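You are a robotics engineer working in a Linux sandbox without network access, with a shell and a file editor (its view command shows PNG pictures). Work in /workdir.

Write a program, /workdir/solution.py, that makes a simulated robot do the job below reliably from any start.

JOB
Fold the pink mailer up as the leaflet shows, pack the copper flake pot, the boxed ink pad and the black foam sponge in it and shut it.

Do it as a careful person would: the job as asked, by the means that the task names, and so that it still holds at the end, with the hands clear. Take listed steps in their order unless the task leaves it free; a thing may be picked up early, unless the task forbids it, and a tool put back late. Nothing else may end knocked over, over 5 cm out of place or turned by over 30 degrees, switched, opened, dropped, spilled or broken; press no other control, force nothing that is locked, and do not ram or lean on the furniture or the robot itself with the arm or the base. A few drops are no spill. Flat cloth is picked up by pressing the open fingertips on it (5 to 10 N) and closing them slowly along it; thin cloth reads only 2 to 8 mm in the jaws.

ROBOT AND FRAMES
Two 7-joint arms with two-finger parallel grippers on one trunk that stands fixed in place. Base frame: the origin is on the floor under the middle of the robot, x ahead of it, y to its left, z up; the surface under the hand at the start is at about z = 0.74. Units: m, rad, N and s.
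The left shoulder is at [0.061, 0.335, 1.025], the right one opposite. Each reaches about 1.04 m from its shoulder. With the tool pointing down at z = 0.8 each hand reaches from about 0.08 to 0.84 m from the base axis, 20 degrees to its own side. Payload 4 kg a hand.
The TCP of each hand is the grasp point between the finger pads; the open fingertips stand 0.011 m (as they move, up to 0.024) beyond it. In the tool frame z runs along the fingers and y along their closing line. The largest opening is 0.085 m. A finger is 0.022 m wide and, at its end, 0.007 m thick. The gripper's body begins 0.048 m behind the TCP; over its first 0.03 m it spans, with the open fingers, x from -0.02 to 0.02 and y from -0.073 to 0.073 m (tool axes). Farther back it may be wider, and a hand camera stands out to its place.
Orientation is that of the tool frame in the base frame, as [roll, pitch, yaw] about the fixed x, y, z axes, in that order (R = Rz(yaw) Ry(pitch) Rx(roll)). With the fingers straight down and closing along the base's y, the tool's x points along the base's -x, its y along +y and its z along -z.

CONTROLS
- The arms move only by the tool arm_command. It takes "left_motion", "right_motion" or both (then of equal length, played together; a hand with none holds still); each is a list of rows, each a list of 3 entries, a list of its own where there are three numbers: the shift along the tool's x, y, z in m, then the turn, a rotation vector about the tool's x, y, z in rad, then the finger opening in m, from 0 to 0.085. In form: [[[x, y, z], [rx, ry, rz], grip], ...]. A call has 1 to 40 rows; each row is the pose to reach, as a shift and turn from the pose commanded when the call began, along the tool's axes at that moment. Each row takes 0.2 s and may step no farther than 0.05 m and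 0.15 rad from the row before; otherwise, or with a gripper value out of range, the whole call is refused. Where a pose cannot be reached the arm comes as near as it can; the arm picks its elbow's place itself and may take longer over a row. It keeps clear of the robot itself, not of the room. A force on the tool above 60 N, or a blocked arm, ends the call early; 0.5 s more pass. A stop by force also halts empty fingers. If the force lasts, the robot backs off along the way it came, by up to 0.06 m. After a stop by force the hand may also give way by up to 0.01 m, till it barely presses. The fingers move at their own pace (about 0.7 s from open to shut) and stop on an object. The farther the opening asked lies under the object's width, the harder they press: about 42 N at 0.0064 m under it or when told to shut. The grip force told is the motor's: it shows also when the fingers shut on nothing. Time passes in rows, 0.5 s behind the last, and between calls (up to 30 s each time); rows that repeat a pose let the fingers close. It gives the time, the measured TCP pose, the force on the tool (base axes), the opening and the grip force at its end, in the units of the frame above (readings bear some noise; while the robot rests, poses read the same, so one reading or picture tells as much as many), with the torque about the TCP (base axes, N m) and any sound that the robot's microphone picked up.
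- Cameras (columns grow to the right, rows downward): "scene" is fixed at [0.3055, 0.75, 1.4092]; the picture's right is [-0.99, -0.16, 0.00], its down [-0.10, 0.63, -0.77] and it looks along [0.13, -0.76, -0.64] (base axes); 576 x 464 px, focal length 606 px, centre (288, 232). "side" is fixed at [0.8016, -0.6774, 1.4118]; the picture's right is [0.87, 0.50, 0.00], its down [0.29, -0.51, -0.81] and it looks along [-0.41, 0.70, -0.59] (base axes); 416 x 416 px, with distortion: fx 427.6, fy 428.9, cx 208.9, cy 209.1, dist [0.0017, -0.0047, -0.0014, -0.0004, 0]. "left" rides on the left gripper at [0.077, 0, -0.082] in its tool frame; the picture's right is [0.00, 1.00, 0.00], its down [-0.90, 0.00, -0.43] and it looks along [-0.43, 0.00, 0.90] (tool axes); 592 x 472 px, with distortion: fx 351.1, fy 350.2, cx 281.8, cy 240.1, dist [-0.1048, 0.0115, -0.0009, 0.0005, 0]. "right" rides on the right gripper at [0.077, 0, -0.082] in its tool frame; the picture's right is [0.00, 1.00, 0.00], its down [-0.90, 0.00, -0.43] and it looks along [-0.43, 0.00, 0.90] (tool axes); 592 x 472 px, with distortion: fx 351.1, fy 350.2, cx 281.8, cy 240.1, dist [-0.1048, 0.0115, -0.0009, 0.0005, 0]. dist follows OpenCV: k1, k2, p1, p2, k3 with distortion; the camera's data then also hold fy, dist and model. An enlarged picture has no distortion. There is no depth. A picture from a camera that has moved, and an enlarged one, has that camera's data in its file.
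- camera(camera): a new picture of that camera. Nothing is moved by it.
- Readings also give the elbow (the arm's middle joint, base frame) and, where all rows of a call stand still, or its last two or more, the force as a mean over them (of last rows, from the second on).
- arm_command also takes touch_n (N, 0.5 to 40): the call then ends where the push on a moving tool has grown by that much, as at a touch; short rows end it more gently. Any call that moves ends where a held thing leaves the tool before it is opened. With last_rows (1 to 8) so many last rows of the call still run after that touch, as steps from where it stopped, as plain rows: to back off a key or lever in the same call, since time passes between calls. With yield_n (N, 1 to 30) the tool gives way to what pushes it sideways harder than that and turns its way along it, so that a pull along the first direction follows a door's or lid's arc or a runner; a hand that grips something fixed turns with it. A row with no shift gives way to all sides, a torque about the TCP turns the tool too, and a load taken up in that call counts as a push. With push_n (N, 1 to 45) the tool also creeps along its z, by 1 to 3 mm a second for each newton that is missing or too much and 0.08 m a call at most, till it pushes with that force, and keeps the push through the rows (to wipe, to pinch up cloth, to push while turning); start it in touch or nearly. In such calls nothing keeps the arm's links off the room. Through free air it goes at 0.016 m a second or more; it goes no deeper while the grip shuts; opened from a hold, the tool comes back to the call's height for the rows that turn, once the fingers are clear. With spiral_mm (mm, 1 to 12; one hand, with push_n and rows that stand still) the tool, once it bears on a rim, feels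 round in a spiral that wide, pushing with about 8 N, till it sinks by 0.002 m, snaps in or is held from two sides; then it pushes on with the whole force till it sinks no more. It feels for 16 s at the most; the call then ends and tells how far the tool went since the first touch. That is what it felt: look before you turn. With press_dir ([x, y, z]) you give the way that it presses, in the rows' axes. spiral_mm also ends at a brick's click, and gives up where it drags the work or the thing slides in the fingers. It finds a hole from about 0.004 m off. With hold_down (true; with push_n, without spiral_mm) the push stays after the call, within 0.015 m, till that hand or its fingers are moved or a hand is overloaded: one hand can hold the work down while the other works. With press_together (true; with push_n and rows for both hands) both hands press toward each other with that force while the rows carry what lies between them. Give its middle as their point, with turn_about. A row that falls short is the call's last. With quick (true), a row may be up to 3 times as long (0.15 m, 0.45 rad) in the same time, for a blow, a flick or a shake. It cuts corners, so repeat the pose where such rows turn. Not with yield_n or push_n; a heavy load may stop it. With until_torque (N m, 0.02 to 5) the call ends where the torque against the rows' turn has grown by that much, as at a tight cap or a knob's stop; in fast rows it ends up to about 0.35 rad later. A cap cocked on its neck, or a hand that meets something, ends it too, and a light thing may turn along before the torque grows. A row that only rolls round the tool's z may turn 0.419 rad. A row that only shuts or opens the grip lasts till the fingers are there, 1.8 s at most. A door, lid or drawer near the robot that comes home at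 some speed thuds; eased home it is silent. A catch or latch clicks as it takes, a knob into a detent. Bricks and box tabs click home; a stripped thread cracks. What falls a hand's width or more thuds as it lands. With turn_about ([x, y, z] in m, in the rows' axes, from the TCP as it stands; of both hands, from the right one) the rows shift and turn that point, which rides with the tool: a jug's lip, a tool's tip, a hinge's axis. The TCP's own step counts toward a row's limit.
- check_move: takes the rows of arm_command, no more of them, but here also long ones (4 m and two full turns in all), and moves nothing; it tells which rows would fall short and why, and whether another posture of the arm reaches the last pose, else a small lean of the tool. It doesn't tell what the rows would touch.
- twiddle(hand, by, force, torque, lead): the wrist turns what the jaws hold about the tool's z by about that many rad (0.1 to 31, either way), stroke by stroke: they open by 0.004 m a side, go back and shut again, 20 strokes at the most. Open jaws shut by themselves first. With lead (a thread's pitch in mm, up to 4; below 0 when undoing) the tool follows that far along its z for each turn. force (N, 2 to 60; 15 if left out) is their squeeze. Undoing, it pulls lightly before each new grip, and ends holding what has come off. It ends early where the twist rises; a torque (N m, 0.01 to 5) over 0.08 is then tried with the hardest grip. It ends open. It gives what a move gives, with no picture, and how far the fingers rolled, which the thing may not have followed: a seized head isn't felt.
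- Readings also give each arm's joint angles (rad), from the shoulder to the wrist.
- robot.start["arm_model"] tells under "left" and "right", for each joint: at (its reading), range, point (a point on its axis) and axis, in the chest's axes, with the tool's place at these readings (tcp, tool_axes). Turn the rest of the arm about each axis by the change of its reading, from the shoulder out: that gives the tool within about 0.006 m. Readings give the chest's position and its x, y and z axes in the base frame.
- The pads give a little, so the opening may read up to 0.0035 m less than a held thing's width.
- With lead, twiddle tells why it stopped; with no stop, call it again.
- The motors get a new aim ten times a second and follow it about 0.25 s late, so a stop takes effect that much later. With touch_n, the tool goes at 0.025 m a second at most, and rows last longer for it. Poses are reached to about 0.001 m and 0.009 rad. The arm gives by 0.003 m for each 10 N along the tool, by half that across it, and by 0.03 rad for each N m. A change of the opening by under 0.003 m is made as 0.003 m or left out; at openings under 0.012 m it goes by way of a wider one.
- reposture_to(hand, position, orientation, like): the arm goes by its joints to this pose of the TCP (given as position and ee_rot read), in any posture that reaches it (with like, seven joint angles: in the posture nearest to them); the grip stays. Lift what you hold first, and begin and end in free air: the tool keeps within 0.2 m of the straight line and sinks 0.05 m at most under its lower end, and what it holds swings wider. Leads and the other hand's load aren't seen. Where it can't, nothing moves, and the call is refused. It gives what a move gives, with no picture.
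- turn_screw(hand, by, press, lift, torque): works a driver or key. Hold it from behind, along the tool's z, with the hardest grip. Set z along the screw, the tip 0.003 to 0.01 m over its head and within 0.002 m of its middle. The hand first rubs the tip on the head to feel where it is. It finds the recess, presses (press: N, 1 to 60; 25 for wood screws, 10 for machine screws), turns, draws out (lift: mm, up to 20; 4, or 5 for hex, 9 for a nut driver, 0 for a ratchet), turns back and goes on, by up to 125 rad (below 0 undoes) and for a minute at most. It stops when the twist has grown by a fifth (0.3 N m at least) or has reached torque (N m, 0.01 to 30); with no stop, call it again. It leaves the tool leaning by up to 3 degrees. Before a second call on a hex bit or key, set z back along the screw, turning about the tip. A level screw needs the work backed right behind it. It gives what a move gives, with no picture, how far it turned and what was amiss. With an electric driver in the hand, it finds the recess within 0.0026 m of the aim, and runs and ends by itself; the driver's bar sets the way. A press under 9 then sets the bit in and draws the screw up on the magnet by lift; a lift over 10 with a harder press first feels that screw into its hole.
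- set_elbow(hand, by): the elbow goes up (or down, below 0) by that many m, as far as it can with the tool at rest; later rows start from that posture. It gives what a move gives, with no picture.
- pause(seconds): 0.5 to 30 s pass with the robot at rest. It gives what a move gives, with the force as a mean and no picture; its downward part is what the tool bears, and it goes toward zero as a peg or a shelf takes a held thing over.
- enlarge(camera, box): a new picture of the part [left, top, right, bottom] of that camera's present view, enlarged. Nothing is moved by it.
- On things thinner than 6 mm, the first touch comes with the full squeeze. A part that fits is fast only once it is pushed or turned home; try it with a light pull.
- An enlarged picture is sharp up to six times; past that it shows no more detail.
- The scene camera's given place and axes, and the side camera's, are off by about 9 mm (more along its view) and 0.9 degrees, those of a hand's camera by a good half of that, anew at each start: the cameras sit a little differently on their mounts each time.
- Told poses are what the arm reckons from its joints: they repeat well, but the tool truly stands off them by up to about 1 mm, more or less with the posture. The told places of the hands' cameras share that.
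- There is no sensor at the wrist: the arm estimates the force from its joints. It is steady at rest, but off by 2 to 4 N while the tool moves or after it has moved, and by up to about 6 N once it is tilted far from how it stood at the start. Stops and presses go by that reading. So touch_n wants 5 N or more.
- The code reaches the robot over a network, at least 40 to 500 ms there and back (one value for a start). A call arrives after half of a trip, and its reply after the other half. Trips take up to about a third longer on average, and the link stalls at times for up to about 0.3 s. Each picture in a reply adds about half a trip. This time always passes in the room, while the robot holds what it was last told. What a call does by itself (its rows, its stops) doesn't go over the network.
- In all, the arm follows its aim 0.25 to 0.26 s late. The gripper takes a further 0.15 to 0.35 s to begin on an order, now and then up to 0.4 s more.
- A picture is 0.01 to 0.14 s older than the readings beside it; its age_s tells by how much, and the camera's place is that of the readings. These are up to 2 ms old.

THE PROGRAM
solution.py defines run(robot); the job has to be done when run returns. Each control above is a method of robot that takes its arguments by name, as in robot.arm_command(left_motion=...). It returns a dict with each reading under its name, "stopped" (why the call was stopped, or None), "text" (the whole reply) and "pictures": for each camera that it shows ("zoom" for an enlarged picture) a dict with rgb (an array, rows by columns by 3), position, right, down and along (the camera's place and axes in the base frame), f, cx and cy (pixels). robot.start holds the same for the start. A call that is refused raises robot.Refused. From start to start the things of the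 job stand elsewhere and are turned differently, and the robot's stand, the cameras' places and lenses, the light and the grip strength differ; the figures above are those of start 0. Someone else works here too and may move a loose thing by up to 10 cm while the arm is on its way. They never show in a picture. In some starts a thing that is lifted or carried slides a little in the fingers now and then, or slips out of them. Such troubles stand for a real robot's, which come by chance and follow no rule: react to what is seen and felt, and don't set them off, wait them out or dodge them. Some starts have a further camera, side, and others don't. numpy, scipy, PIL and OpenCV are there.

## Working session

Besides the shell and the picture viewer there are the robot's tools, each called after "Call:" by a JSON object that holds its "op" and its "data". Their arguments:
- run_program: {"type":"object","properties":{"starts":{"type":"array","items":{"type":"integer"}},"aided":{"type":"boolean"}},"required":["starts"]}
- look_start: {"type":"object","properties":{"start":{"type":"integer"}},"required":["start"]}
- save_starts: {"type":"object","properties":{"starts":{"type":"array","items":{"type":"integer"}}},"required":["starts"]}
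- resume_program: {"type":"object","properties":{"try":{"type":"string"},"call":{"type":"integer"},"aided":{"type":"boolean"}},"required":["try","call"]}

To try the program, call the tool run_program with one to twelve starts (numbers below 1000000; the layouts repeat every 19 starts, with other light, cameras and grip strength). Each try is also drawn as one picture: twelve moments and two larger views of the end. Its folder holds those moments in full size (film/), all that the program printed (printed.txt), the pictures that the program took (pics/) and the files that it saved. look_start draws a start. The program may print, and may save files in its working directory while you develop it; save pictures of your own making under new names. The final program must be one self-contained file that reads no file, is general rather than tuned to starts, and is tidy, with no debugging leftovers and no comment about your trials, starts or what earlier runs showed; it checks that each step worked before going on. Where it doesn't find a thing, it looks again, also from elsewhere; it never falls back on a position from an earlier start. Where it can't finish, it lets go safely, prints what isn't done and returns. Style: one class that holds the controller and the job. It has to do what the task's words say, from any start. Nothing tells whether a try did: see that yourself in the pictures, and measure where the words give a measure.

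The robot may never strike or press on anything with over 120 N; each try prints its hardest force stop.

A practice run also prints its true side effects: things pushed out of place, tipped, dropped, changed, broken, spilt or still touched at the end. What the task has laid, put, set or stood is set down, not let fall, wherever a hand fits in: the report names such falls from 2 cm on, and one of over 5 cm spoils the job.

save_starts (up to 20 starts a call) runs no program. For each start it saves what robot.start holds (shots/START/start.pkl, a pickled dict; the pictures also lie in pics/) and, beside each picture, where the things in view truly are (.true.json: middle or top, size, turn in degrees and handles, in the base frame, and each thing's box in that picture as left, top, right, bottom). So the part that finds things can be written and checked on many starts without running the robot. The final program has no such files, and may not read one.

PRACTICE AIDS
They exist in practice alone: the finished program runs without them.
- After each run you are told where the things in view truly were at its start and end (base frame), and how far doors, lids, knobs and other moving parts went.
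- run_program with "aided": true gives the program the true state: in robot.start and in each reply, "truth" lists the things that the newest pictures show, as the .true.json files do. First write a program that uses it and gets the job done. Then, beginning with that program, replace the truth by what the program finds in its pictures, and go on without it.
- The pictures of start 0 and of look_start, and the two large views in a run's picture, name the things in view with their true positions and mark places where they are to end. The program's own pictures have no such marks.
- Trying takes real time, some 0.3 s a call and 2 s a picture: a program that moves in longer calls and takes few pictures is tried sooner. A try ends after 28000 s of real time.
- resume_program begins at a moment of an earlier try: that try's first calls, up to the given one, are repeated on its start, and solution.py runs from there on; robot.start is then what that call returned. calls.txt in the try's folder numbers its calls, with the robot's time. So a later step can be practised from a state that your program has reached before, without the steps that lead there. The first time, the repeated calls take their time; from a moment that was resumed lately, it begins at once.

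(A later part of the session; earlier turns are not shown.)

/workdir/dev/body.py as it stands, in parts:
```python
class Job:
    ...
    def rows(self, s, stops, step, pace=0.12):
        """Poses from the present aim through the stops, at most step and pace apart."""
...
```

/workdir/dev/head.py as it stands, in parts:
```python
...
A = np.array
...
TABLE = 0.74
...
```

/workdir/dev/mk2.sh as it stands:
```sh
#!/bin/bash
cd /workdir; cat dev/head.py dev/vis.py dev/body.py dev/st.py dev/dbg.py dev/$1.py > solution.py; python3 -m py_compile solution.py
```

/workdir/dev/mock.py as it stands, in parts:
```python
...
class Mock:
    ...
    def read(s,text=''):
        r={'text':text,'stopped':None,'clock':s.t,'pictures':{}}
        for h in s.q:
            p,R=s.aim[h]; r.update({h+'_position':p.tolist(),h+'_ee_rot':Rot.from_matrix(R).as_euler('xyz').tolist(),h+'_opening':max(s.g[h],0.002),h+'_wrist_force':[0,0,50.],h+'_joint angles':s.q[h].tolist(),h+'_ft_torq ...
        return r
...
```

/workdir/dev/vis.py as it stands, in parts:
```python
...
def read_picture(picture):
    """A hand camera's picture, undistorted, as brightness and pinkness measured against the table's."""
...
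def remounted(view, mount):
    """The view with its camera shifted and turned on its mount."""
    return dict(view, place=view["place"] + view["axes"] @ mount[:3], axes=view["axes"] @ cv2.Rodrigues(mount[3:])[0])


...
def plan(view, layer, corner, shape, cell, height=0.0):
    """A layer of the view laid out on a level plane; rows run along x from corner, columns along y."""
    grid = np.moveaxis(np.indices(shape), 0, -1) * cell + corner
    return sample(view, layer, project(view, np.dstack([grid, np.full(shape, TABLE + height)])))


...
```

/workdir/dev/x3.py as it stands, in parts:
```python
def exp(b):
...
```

```bash
cd /workdir && cat >> dev/vis.py <<'E'
def find_things(view):
    """The small things that stand free in a view: kind, middle, direction of the longer side, size."""
    pink = cv2.dilate((view["pink"] > 0.14).astype(np.uint8), np.ones((7, 7))) > 0
    light = cv2.GaussianBlur(view["light"], (0, 0), 0.8)
    edges = np.hypot(cv2.Sobel(light, -1, 1, 0), cv2.Sobel(light, -1, 0, 1)) / 8
    marks = ((edges > 0.045) | (light < -0.9)) & ~pink
    marks = cv2.morphologyEx(marks.astype(np.uint8), cv2.MORPH_CLOSE, np.ones((3, 3)))
    blind = cv2.erode(view["clear"], np.ones((7, 7)), borderValue=0) < 1
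    things = []
    for contour in cv2.findContours(marks, cv2.RETR_LIST, cv2.CHAIN_APPROX_SIMPLE)[0]:
        if cv2.contourArea(contour, True) > -150:
            continue
        hull = cv2.convexHull(contour)
        body = cv2.fillConvexPoly(np.zeros_like(marks), hull, 1) > 0
        rays = np.c_[(hull[:, 0] - view["lens"][:2, 2]) / np.diag(view["lens"])[:2], np.ones(len(hull))] @ view["axes"].T
        if blind[body].any() or rays[:, 2].max() > -0.4:
            continue
        outline = view["place"][:2] + rays[:, :2] * (TABLE + 0.015 - view["place"][2]) / rays[:, 2:]
        middle, size, angle = cv2.minAreaRect(outline.astype(np.float32))
        dark, tinted = np.mean(light[body] < -0.9), np.mean((view["tint"] > 0.25)[body] & (light > -1.2)[body])
        things.append({"middle": A(middle), "angle": angle + 90 * (size[1] > size[0]), "size": sorted(size),
                       "dark": dark, "tinted": tinted, "pink": np.mean(pink[body]), "solid": -cv2.contourArea(contour, True) / cv2.contourArea(hull)})
    return things


E
dev/mk2.sh x3; cat > tmp/v3.py <<'E'
import sys,time,pickle; sys.path[:0]=['/workdir']; from solution import *
np.set_printoptions(suppress=True,precision=1,linewidth=170); M=pickle.load(open('tmp/cal.pkl','rb'))
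for n in (0,3,7,14,10,16):
    S=pickle.load(open(f'runs/047_start{n}/snaps.pkl','rb')); T={}
    for s in S: T.update(s[3])
    for s in S[:2]+S[8:]:
        v=remounted(read_picture(s[2]),M[n][3:9] if s[1]>0 else M[n][9:])
        for t in find_things(v):
            k=min(('copper flake pot','boxed ink pad','black foam sponge'),key=lambda k:np.linalg.norm(t['middle']-T[k]['centre'][:2])); e=(t['middle']-T[k]['centre'][:2])*1e3
            if s[0]!='over' and (k!=s[0] or n not in(0,7,16)): continue
            y=T[k].get('yaw'); 
            if y is None: c=A(T[k]['corners']); d=max(c[1]-c[0],c[2]-c[1],key=np.linalg.norm); y=np.degrees(np.arctan2(d[1],d[0]))
            print(n,s[0][:4],k[:6] if np.linalg.norm(e)<30 else 'XX %s'%(t['middle']*100),e.round(),'a%.0f'%((t['angle']-y+45)%90-45),(A(t['size'])*1e3).round(),'d%.2f t%.2f p%.2f s%.2f'%(t['dark'],t['tinted'],t['pink'],t['solid']))
E
python3 tmp/v3.py
```

```text
0 over copper [1. 3.] a8 [44. 55.] d0.57 t0.00 p0.08 s0.83
0 over black  [2. 3.] a2 [34. 65.] d0.57 t0.00 p0.00 s0.94
0 copp copper [0. 1.] a15 [43. 43.] d0.79 t0.00 p0.06 s0.91
0 copp copper [-1.  4.] a15 [43. 46.] d0.74 t0.02 p0.13 s0.86
0 boxe boxed  [2. 2.] a-0 [38. 41.] d0.00 t0.00 p0.00 s0.98
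0 boxe boxed  [1. 2.] a-0 [40. 44.] d0.00 t0.00 p0.00 s0.97
0 blac black  [2. 1.] a1 [30. 59.] d0.75 t0.00 p0.00 s0.95
0 blac black  [0. 1.] a0 [29. 58.] d0.79 t0.00 p0.00 s0.96
3 over copper [1. 5.] a-1 [45. 46.] d0.63 t0.02 p0.00 s0.97
3 over black  [-3.  1.] a-0 [41. 61.] d0.57 t0.00 p0.00 s0.97
3 over boxed  [ 0. -2.] a-1 [33. 33.] d0.00 t0.00 p0.00 s0.80
7 over copper [-1.  1.] a-24 [49. 50.] d0.54 t0.01 p0.09 s0.75
7 over black  [0. 5.] a0 [34. 66.] d0.55 t0.00 p0.00 s0.95
7 over boxed  [2. 9.] a1 [45. 48.] d0.00 t0.00 p0.00 s0.91
7 copp copper [0. 2.] a-15 [43. 43.] d0.81 t0.00 p0.11 s0.89
7 copp copper [-1.  3.] a-4 [43. 47.] d0.75 t0.02 p0.14 s0.90
7 boxe boxed  [3. 1.] a-14 [8. 9.] d0.00 t0.00 p0.00 s0.96
7 boxe boxed  [-0.  5.] a-0 [40. 41.] d0.00 t0.00 p0.00 s0.92
7 boxe boxed  [1. 4.] a-1 [41. 44.] d0.00 t0.00 p0.00 s0.90
7 blac black  [-1.  5.] a0 [29. 59.] d0.76 t0.00 p0.00 s0.95
7 blac XX [ 44.2 -16.4] [-47. 101.] a-17 [ 7. 59.] d0.00 t0.19 p0.67 s0.20
7 blac black  [1. 4.] a0 [28. 58.] d0.79 t0.00 p0.00 s0.95
14 over copper [-0.  5.] a-16 [44. 45.] d0.68 t0.00 p0.00 s0.98
14 over black  [-1.  6.] a-1 [42. 66.] d0.56 t0.00 p0.00 s0.94
14 over boxed  [2. 8.] a1 [45. 46.] d0.00 t0.00 p0.00 s0.87
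10 over XX [ 77.3 -16.2] [355. 196.] a41 [ 23. 105.] d0.00 t0.00 p0.07 s0.73
10 over copper [ 1. -1.] a-24 [49. 51.] d0.49 t0.00 p0.14 s0.76
10 over black  [2. 6.] a0 [41. 65.] d0.59 t0.00 p0.00 s0.98
10 over boxed  [5. 8.] a2 [43. 51.] d0.04 t0.00 p0.00 s0.68
16 over copper [2. 5.] a0 [45. 45.] d0.66 t0.00 p0.00 s0.95
16 over black  [-4.  2.] a-0 [36. 66.] d0.59 t0.00 p0.00 s0.97
16 over boxed  [1. 6.] a0 [42. 46.] d0.00 t0.00 p0.00 s0.72
16 copp copper [2. 3.] a-17 [43. 47.] d0.78 t0.00 p0.07 s0.88
16 copp copper [-2.  5.] a-3 [43. 43.] d0.81 t0.01 p0.08 s0.88
16 boxe boxed  [1. 3.] a-3 [39. 41.] d0.00 t0.00 p0.00 s0.92
16 boxe boxed  [-1.  3.] a-5 [39. 40.] d0.00 t0.00 p0.00 s0.46
16 blac black  [1. 2.] a0 [32. 58.] d0.73 t0.00 p0.00 s0.98
16 blac black  [1. 2.] a0 [33. 59.] d0.76 t0.00 p0.00 s0.96
```

```bash
cd /workdir && python3 - <<'E'
s=open('dev/vis.py').read()
i=s.index('def find_things')
s=s[:i]+'''def find_things(view):
    """The small things that stand free in a view: kind, middle, direction of the longer side, size."""
    cell, height = 0.002 * (view["place"][2] - TABLE), 0.015
    corner, shape = view["place"][:2] - 450 * cell, (900, 900)
    light, pink, tint, clear = (plan(view, layer, corner, shape, cell, height) for layer in ("light", "pink", "tint", "clear"))
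    card = cv2.dilate(cv2.morphologyEx((pink > 0.14).astype(np.uint8), cv2.MORPH_OPEN, np.ones((15, 15))), np.ones((9, 9))) > 0
    shade = np.clip(np.exp(cv2.GaussianBlur(light, (0, 0), 0.8)) * 150, 0, 255).astype(np.uint8)
    marks = ((cv2.Canny(shade, 22, 45, L2gradient=True) > 0) | (light < -1.1)) & ~card
    marks = cv2.morphologyEx(marks.astype(np.uint8), cv2.MORPH_CLOSE, np.ones((7, 7)))
    blind = cv2.erode(clear, np.ones((9, 9))) < 1
    marks[blind] = 0
    things = []
    for contour in cv2.findContours(marks, cv2.RETR_LIST, cv2.CHAIN_APPROX_SIMPLE)[0]:
        hull = cv2.convexHull(contour)
        middle, size, angle = cv2.minAreaRect(hull[:, 0, ::-1].astype(np.float32) * cell)
        if cv2.contourArea(contour, True) > 0 or not 0.014 < min(size) < max(size) + 1e-9 < 0.075:
            continue
        body = cv2.fillConvexPoly(np.zeros_like(marks), hull, 1) > 0
        dark, tinted = np.mean(light[body] < -0.9), np.mean((tint > 0.25)[body] & (light > -1.2)[body])
        things.append({"middle": corner + middle, "angle": angle + 90 * (size[1] > size[0]), "size": sorted(size),
                       "dark": dark, "tinted": tinted, "pink": np.mean(card[body]), "solid": -cv2.contourArea(contour, True) / cv2.contourArea(hull)})
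    view["dbg"] = shade, marks
    return things


'''
open('dev/vis.py','w').write(s)
E
dev/mk2.sh x3; sed -i "s/ or n not in(0,7,16)//" tmp/v3.py; python3 tmp/v3.py | awk '{printf "%s | ", $0; if (NR%2==0) print ""}'
```

```text
Traceback (most recent call last):
  File "/workdir/tmp/v3.py", line 8, in <module>
    for t in find_things(v):
             ~~~~~~~~~~~^^^
  File "/workdir/solution.py", line 231, in find_things
    middle, size, angle = cv2.minAreaRect(hull[:, 0, ::-1].astype(np.float32) * cell)
                          ~~~~~~~~~~~~~~~^^^^^^^^^^^^^^^^^^^^^^^^^^^^^^^^^^^^^^^^^^^^
cv2.error: OpenCV(4.12.0) /io/opencv/modules/imgproc/src/convhull.cpp:143: error: (-215:Assertion failed) total >= 0 && (depth == CV_32F || depth == CV_32S) in function 'convexHull'
```

```bash
cd /workdir && sed -i 's/cv2.minAreaRect(hull\[:, 0, ::-1\].astype(np.float32) \* cell)/cv2.minAreaRect((hull[:, 0, ::-1] * cell).astype(np.float32))/' dev/vis.py; dev/mk2.sh x3; python3 tmp/v3.py | awk '{printf "%s | ", $0; if (NR%2==0) print ""}'
```

```text
0 over copper [ 1. -4.] a-38 [40. 58.] d0.66 t0.00 p0.00 s0.75 | 0 over XX [87.7 19. ] [ 528. -124.] a-28 [15. 70.] d0.00 t0.00 p0.00 s0.12 | 
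0 over XX [ 84.9 -63.5] [ 393. -361.] a-29 [30. 73.] d0.88 t0.77 p0.00 s0.57 | 0 over black  [2. 4.] a1 [26. 61.] d0.76 t0.00 p0.00 s0.95 | 
0 copp XX [46.2 20.5] [ 113. -109.] a-37 [23. 48.] d0.56 t0.00 p0.00 s0.61 | 0 copp copper [0. 1.] a-0 [41. 41.] d0.93 t0.00 p0.00 s0.97 | 
0 copp copper [-1.  3.] a10 [41. 45.] d0.77 t0.02 p0.00 s0.89 | 0 boxe boxed  [2. 1.] a1 [38. 39.] d0.00 t0.00 p0.00 s0.96 | 
0 boxe boxed  [-0.  2.] a0 [41. 42.] d0.00 t0.00 p0.00 s0.96 | 0 boxe XX [ 14.3 -34.3] [-151.  -11.] a24 [39. 54.] d1.00 t0.00 p0.00 s0.85 | 
0 blac black  [ 0. -1.] a1 [26. 52.] d0.93 t0.00 p0.00 s0.98 | 0 blac black  [-0.  0.] a0 [26. 53.] d0.93 t0.00 p0.00 s0.98 | 
3 over copper [1. 5.] a-0 [40. 40.] d0.83 t0.02 p0.00 s0.95 | 3 over black  [-3.  1.] a-2 [35. 54.] d0.77 t0.00 p0.00 s0.94 | 
3 over boxed  [-1.  1.] a-1 [37. 42.] d0.00 t0.00 p0.00 s0.64 | 3 copp copper [ 0. -0.] a-7 [40. 41.] d0.89 t0.00 p0.00 s0.95 | 
3 copp copper [1. 1.] a5 [41. 46.] d0.84 t0.01 p0.00 s0.91 | 3 boxe boxed  [-0. -2.] a-8 [40. 40.] d0.00 t0.00 p0.00 s0.92 | 
3 boxe boxed  [-2. -1.] a-1 [38. 42.] d0.00 t0.00 p0.00 s0.94 | 3 blac black  [-0.  1.] a-1 [29. 56.] d0.83 t0.00 p0.00 s0.93 | 
3 blac black  [0. 1.] a-1 [27. 57.] d0.91 t0.00 p0.00 s0.98 | 7 over copper [ 5. -6.] a34 [44. 64.] d0.54 t0.00 p0.00 s0.68 | 
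7 over XX [79.2  6.8] [ 399. -206.] a-26 [30. 31.] d0.00 t0.00 p0.00 s0.25 | 7 over black  [0. 6.] a-0 [27. 61.] d0.74 t0.00 p0.00 s0.96 | 
7 over boxed  [2. 8.] a0 [43. 46.] d0.00 t0.00 p0.00 s0.95 | 7 copp copper [0. 2.] a-13 [40. 40.] d0.89 t0.00 p0.00 s0.95 | 
7 copp copper [-0.  2.] a3 [41. 46.] d0.78 t0.02 p0.00 s0.95 | 7 copp XX [27.3 41.3] [-120.  139.] a20 [19. 71.] d0.94 t0.00 p0.00 s0.90 | 
7 boxe boxed  [-2.  3.] a0 [37. 37.] d0.00 t0.00 p0.00 s0.96 | 7 boxe boxed  [0. 3.] a-1 [37. 40.] d0.00 t0.00 p0.00 s0.92 | 
7 blac black  [-1.  6.] a-0 [26. 58.] d0.87 t0.00 p0.00 s0.92 | 7 blac black  [1. 3.] a-0 [26. 53.] d0.93 t0.00 p0.00 s0.98 | 
14 over copper [0. 4.] a-16 [39. 39.] d0.86 t0.00 p0.00 s0.97 | 14 over black  [1. 5.] a-0 [32. 59.] d0.81 t0.00 p0.00 s0.97 | 
14 over boxed  [2. 7.] a-1 [43. 44.] d0.00 t0.00 p0.00 s0.96 | 14 over XX [34.  12.1] [-128. -211.] a25 [20. 41.] d0.00 t0.86 p0.00 s0.31 | 
14 copp copper [-1. -0.] a-16 [40. 43.] d0.89 t0.00 p0.00 s0.95 | 14 copp XX [60.3 47.2] [135. 140.] a24 [26. 74.] d0.50 t0.00 p0.00 s0.56 | 
14 copp copper [1. 5.] a2 [40. 41.] d0.86 t0.02 p0.00 s0.96 | 14 boxe boxed  [2. 5.] a0 [41. 41.] d0.00 t0.00 p0.00 s0.92 | 
14 boxe boxed  [2. 3.] a-2 [40. 43.] d0.00 t0.00 p0.00 s0.91 | 14 blac XX [ 70.3 -23.1] [108. 109.] a1 [18. 39.] d0.49 t0.00 p0.00 s0.51 | 
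14 blac black  [2. 4.] a-0 [26. 57.] d0.87 t0.00 p0.00 s0.97 | 14 blac XX [ 72.5 -47.1] [ 130. -131.] a-3 [22. 70.] d0.52 t0.00 p0.00 s0.50 | 
14 blac black  [3. 3.] a-1 [27. 57.] d0.93 t0.00 p0.00 s0.96 | 10 over XX [ 79.4 -19.9] [376. 159.] a-14 [28. 69.] d0.00 t0.00 p0.72 s0.05 | 
10 over copper [10. -0.] a-16 [46. 64.] d0.47 t0.00 p0.00 s0.57 | 10 over XX [ 87.5 -65.6] [ 457. -298.] a-40 [28. 64.] d0.71 t0.17 p0.00 s0.77 | 
10 over black  [4. 3.] a-0 [37. 58.] d0.71 t0.00 p0.00 s0.92 | 10 over boxed  [3. 7.] a-4 [37. 51.] d0.05 t0.00 p0.00 s0.91 | 
10 copp XX [48.4 15.8] [ 114. -114.] a12 [16. 73.] d0.43 t0.00 p0.00 s0.53 | 10 copp copper [-1.  0.] a-6 [40. 40.] d0.93 t0.00 p0.00 s0.98 | 
10 copp copper [-1.  3.] a3 [40. 41.] d0.90 t0.01 p0.00 s0.96 | 10 boxe boxed  [-0.  1.] a-0 [37. 37.] d0.00 t0.00 p0.00 s0.98 | 
10 boxe boxed  [1. 2.] a-0 [37. 44.] d0.00 t0.00 p0.00 s0.92 | 10 blac XX [ 52.2 -25.5] [104. 103.] a15 [19. 38.] d0.48 t0.00 p0.00 s0.52 | 
10 blac black  [1. 3.] a-0 [31. 52.] d0.87 t0.00 p0.00 s0.97 | 10 blac black  [3. 3.] a-0 [33. 53.] d0.87 t0.00 p0.00 s0.96 | 
16 over copper [0. 6.] a5 [40. 44.] d0.79 t0.00 p0.00 s0.93 | 16 over black  [-5.  2.] a0 [29. 60.] d0.79 t0.00 p0.00 s0.95 | 
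16 over boxed  [1. 6.] a0 [41. 43.] d0.00 t0.00 p0.00 s0.94 | 16 copp copper [0. 2.] a-1 [41. 41.] d0.93 t0.00 p0.00 s0.97 | 
16 copp copper [-0.  3.] a-2 [40. 44.] d0.85 t0.01 p0.00 s0.93 | 16 copp XX [31.9 42.5] [-201.   88.] a44 [23. 24.] d0.00 t0.00 p0.00 s0.08 | 
16 boxe boxed  [-1.  1.] a-0 [36. 37.] d0.00 t0.00 p0.00 s0.95 | 16 boxe boxed  [-1.  1.] a-0 [37. 41.] d0.00 t0.00 p0.00 s0.92 | 
16 blac black  [1. 2.] a-0 [30. 55.] d0.83 t0.00 p0.00 s0.94 | 16 blac black  [1. 1.] a0 [31. 53.] d0.89 t0.00 p0.00 s0.97 | 
```

```bash
cd /workdir && cat > tmp/v4.py <<'E'
import sys,time,pickle; sys.path[:0]=['/workdir']; from solution import *
np.set_printoptions(suppress=True,precision=1,linewidth=170); M=pickle.load(open('tmp/cal.pkl','rb')); rows=[]
for n in (0,3,7,14,10,16):
    S=pickle.load(open(f'runs/047_start{n}/snaps.pkl','rb')); T={}; o=[]; row=[]
    for s in S: T.update(s[3])
    for s in S[8:]:
        v=remounted(read_picture(s[2]),M[n][3:9] if s[1]>0 else M[n][9:]); t=T[s[0]]; h={'c':0.032,'b':0.016}[s[0][0]]
        c=A(t['centre'][:2]); L=plan(v,'light',c-0.04,(161,161),0.0005,h)
        im=np.clip(np.exp(L)*170,0,255).astype(np.uint8); im[80,::4]=255; im[::4,80]=255; row.append(im)
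        if 'ink' not in s[0]:
            m=L<-1.0; o.append('%s d%.1f'%((np.argwhere(m).mean(0)-80)*0.5,np.sqrt(m.sum()/np.pi)))
    print(n,*o); rows.append(np.hstack(row))
Image.fromarray(np.vstack(rows)).save('tmp/b.jpg',quality=88)
E
python3 tmp/v4.py
```

```text
0 [0.4 1.3] d37.0 [-1.   0.7] d36.8 [ 0.4 -0.7] d39.8 [-0.1  0.6] d40.3
3 [ 0.4 -0.2] d36.4 [-0.5 -0.8] d36.3 [-0.4 -0.9] d39.5 [-0.6  1.1] d41.3
7 [0.4 2.1] d36.8 [-0.9  0.9] d36.7 [-1.8  2.8] d39.4 [1.  3.5] d39.8
14 [0.3 0.7] d36.9 [0.2 0.5] d36.6 [0.3 2.3] d39.7 [1.9 2.7] d41.4
10 [-0.4  0.1] d36.5 [-0.7 -1. ] d36.3 [-0.   1.4] d40.6 [0.9 2.2] d42.3
16 [0.5 1.8] d36.9 [-1.4  0.5] d36.7 [-0.1  0.5] d40.2 [-0.2  1. ] d41.4
```

```bash
cd /workdir && cat > tmp/v5.py <<'E'
import sys,time,pickle; sys.path[:0]=['/workdir']; from solution import *
M=pickle.load(open('tmp/cal.pkl','rb')); ims=[]
for n in (0,3,7,14,10,16):
    S=pickle.load(open(f'runs/047_start{n}/snaps.pkl','rb')); P=[]
    for s in S[:2]:
        v=remounted(read_picture(s[2]),M[n][3:9] if s[1]>0 else M[n][9:]); a=(A([0.15,-0.75]),(300,600),0.0025)
        P.append(np.exp(plan(v,'light',*a))*170*plan(v,'clear',*a))
    im=np.clip(np.hstack([P[1][:,:300],P[0][:,300:]]),0,255).astype(np.uint8); im[100::80,::3]=255; im[::3,20::80]=255; ims.append(im[::-1,::-1])
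Image.fromarray(np.vstack([np.hstack(ims[i:i+2]) for i in (0,2,4)])).save('tmp/b.jpg',quality=85)
E
python3 tmp/v5.py
```

```text
(no output)
```

View /workdir/tmp/b.jpg

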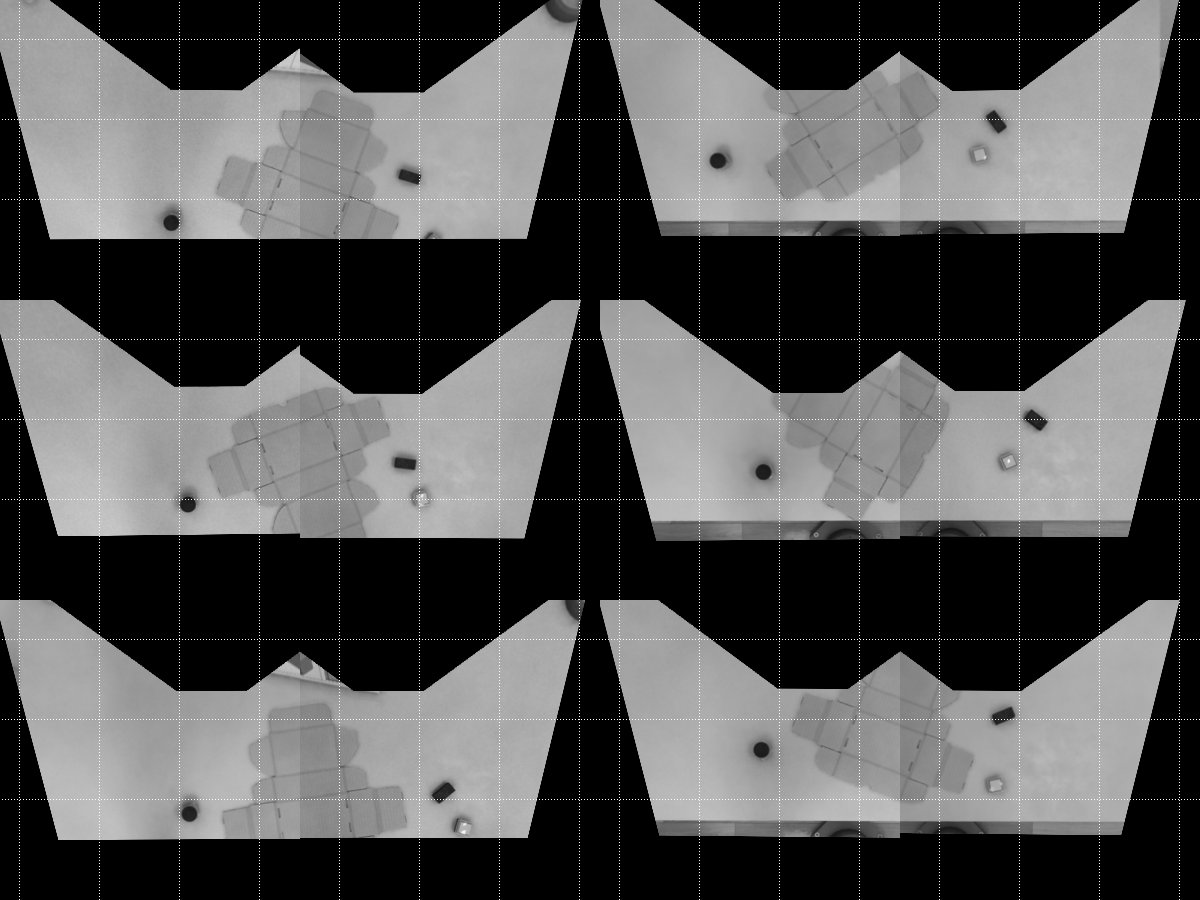

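```bash
cd /workdir && grep -h ">>" runs/0[2-4]*/printed.txt | sed 's/^ *>> [0-9]* //' | sed 's/[0-9.-]\+/#/g' | sort | uniq -c | sort -rn | head -20; tail -5 runs/046_start8/calls.txt; python3 -c "
import pickle; print(pickle.load(open('shots/8/start.pkl','rb'))['text'][:600])"; grep -v "^  #" runs/046_start8/printed.txt | cut -c1-170 | head -50
```

```text
      7 right hand out of reach, approached as far as the arm can: row # (row #: joint #, # at its end (# is at the shoulder); short by # m and # rad)
      6 stopped in row # (right hand): the held thing left the tool; the commanded pose is now the measured one
      6 stopped in row # (left hand): the held thing left the tool; the commanded pose is now the measured one
      4 stopped in row # (left hand): the force on the tool passed its limit at # N (the readings are from after the stop); the commanded pose is now the measured one
      4 left hand out of reach, approached as far as the arm can: row # (row #: joint # at its end (# is at the shoulder); short by # m and # rad)
      3 right hand out of reach, approached as far as the arm can: row # (row #: joint # at its end (# is at the shoulder); short by # m and # rad)
      2 heard: click, click
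      1 stopped in row # (right hand): the force on the tool passed its limit at # N (the readings are from after the stop); the commanded pose is now the measured one
323 581.4 s camera
324 582.0 s enlarge
325 582.6 s camera
326 583.2 s enlarge
327 583.8 s camera
clock: 0.0
left_position: [0.4278, 0.1681, 1.08]
left_ee_rot: [3.142, 0.0, -3.142]
left_wrist_force: [0.0, 0.0, 0.0]
left_ft_torque: [0.0, 0.0, 0.0]
left_opening: 0.0852
left_grip_force: 0.0
left_joint angles: [-0.077, 0.281, -0.658, 1.482, 0.171, 1.438, 2.559]
left_elbow: [0.172, 0.3449, 1.43]
right_position: [0.4881, -0.2386, 1.0087]
right_ee_rot: [-3.142, 0.002, -3.14]
right_wrist_force: [0.0, 0.0, 0.0]
right_ft_torque: [0.0, 0.0, 0.0]
right_opening: 0.0852
right_grip_force: 0.0
right_joint angles: [-0.445, 0.538, -1.042, 1.541, 0.473, 1.333, 2.494]
right_elbow: [0.2471, -0.428, 1.3888]
che
up #9 t=414 l [59.0 72.7 145.0] e[-0.3 0.7 -0.0] F[1.2 -1.4 3.2] g2.9 r [-66.2 -361.6 257.0] e[0.8 -0.5 -0.6] F[-2.1 1.9 -0.8] g40.1
ride #14 t=423 r [-12.0 -91.0 28.4] e[0.1 0.2 -1.6] F[0.1 7.4 0.0] g10.8
seat #17 t=429 r [-11.0 -90.4 29.3] e[1.0 -0.3 -0.7] F[-1.3 2.6 0.7] g9.1
ride #20 t=431 r [-11.8 -90.8 29.7] e[0.2 0.3 -0.3] F[-1.2 5.3 1.0] g10.8
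seat #23 t=437 r [-11.1 -90.5 28.4] e[0.9 -0.3 -1.6] F[-1.4 2.5 -0.4] g9.6
ride #26 t=440 r [-11.8 -90.6 28.7] e[0.3 0.5 -1.3] F[-2.4 5.0 1.4] g10.8
   >> 29 heard: click, click
seat #29 t=445 r [-11.6 -90.5 28.9] e[0.4 -0.3 -1.1] F[-2.3 0.6 0.1] g9.6
tuck #38 t=462 r [19.5 -29.7 162.4] e[0.8 0.3 2.7] F[-0.5 0.2 4.0] g0.0
w100 #46 t=478 l [56.6 73.4 145.0] e[0.5 2.4 -0.0] F[-1.1 1.5 3.6] g3.6 r [41.9 -79.5 126.6] e[0.6 -1.4 -1.1] F[2.3 -2.9 0.6] g40.1
w175 #50 t=484 l [57.9 73.6 144.9] e[1.6 2.6 -0.1] F[3.9 1.1 3.0] g3.1 r [56.8 -43.5 127.2] e[-0.5 -1.1 -0.7] F[-3.1 -4.1 2.8] g8.4
anchor #64 t=512 l [-72.0 359.8 257.2] e[-1.0 0.8 -0.4] F[1.1 -0.2 1.2] g40.1 r [-18.7 -98.3 63.9] e[1.3 0.6 7.1] F[-4.5 -0.4 16.0] g51.1
w100 #66 t=520 l [44.9 79.6 129.1] e[-0.2 1.6 0.3] F[1.6 3.4 2.0] g40.3 r [-18.5 -100.2 64.0] e[1.6 -1.3 7.2] F[-4.1 -3.4 16.6] g50.9
w175 #70 t=527 l [60.5 44.1 128.3] e[-0.7 1.7 0.2] F[-1.3 2.0 3.6] g8.4 r [-18.0 -98.6 64.2] e[2.0 0.3 7.4] F[-3.1 -0.9 16.3] g50.9
lid #78 t=546 l [30.4 31.2 176.5] e[0.5 1.2 1.1] F[1.3 0.6 1.9] g35.5 r [-18.0 -98.1 64.2] e[2.0 0.7 7.4] F[-3.1 -0.1 15.1] g50.9
lid #81 t=550 l [-15.2 30.4 127.8] e[-0.3 0.5 1.0] F[0.4 -0.2 3.7] g46.3 r [-17.9 -98.1 64.2] e[2.1 0.7 7.4] F[-3.1 -0.2 16.0] g50.9
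lid #84 t=554 l [-23.0 30.5 97.3] e[-0.5 0.6 1.1] F[-0.3 -0.8 4.0] g43.9 r [-17.8 -98.2 64.0] e[2.2 0.6 7.2] F[-3.1 0.3 15.9] g50.9
   >> 87 stopped in row 4 (left hand): the held thing left the tool; the commanded pose is now the measured one
lid #87 t=557 l [-30.0 30.1 84.6] e[0.0 0.0 0.0] F[0.6 -1.0 2.4] g42.5 r [-18.0 -98.5 64.5] e[0.0 0.0 0.0] F[-1.9 -0.4 3.4] g49.9
home #90 t=561 l [-48.7 29.8 63.5] e[0.6 -0.2 -0.4] F[0.7 -2.5 3.8] g60.5 r [-17.8 -98.3 64.6] e[0.2 0.2 0.1] F[-1.3 0.9 3.0] g49.9
```

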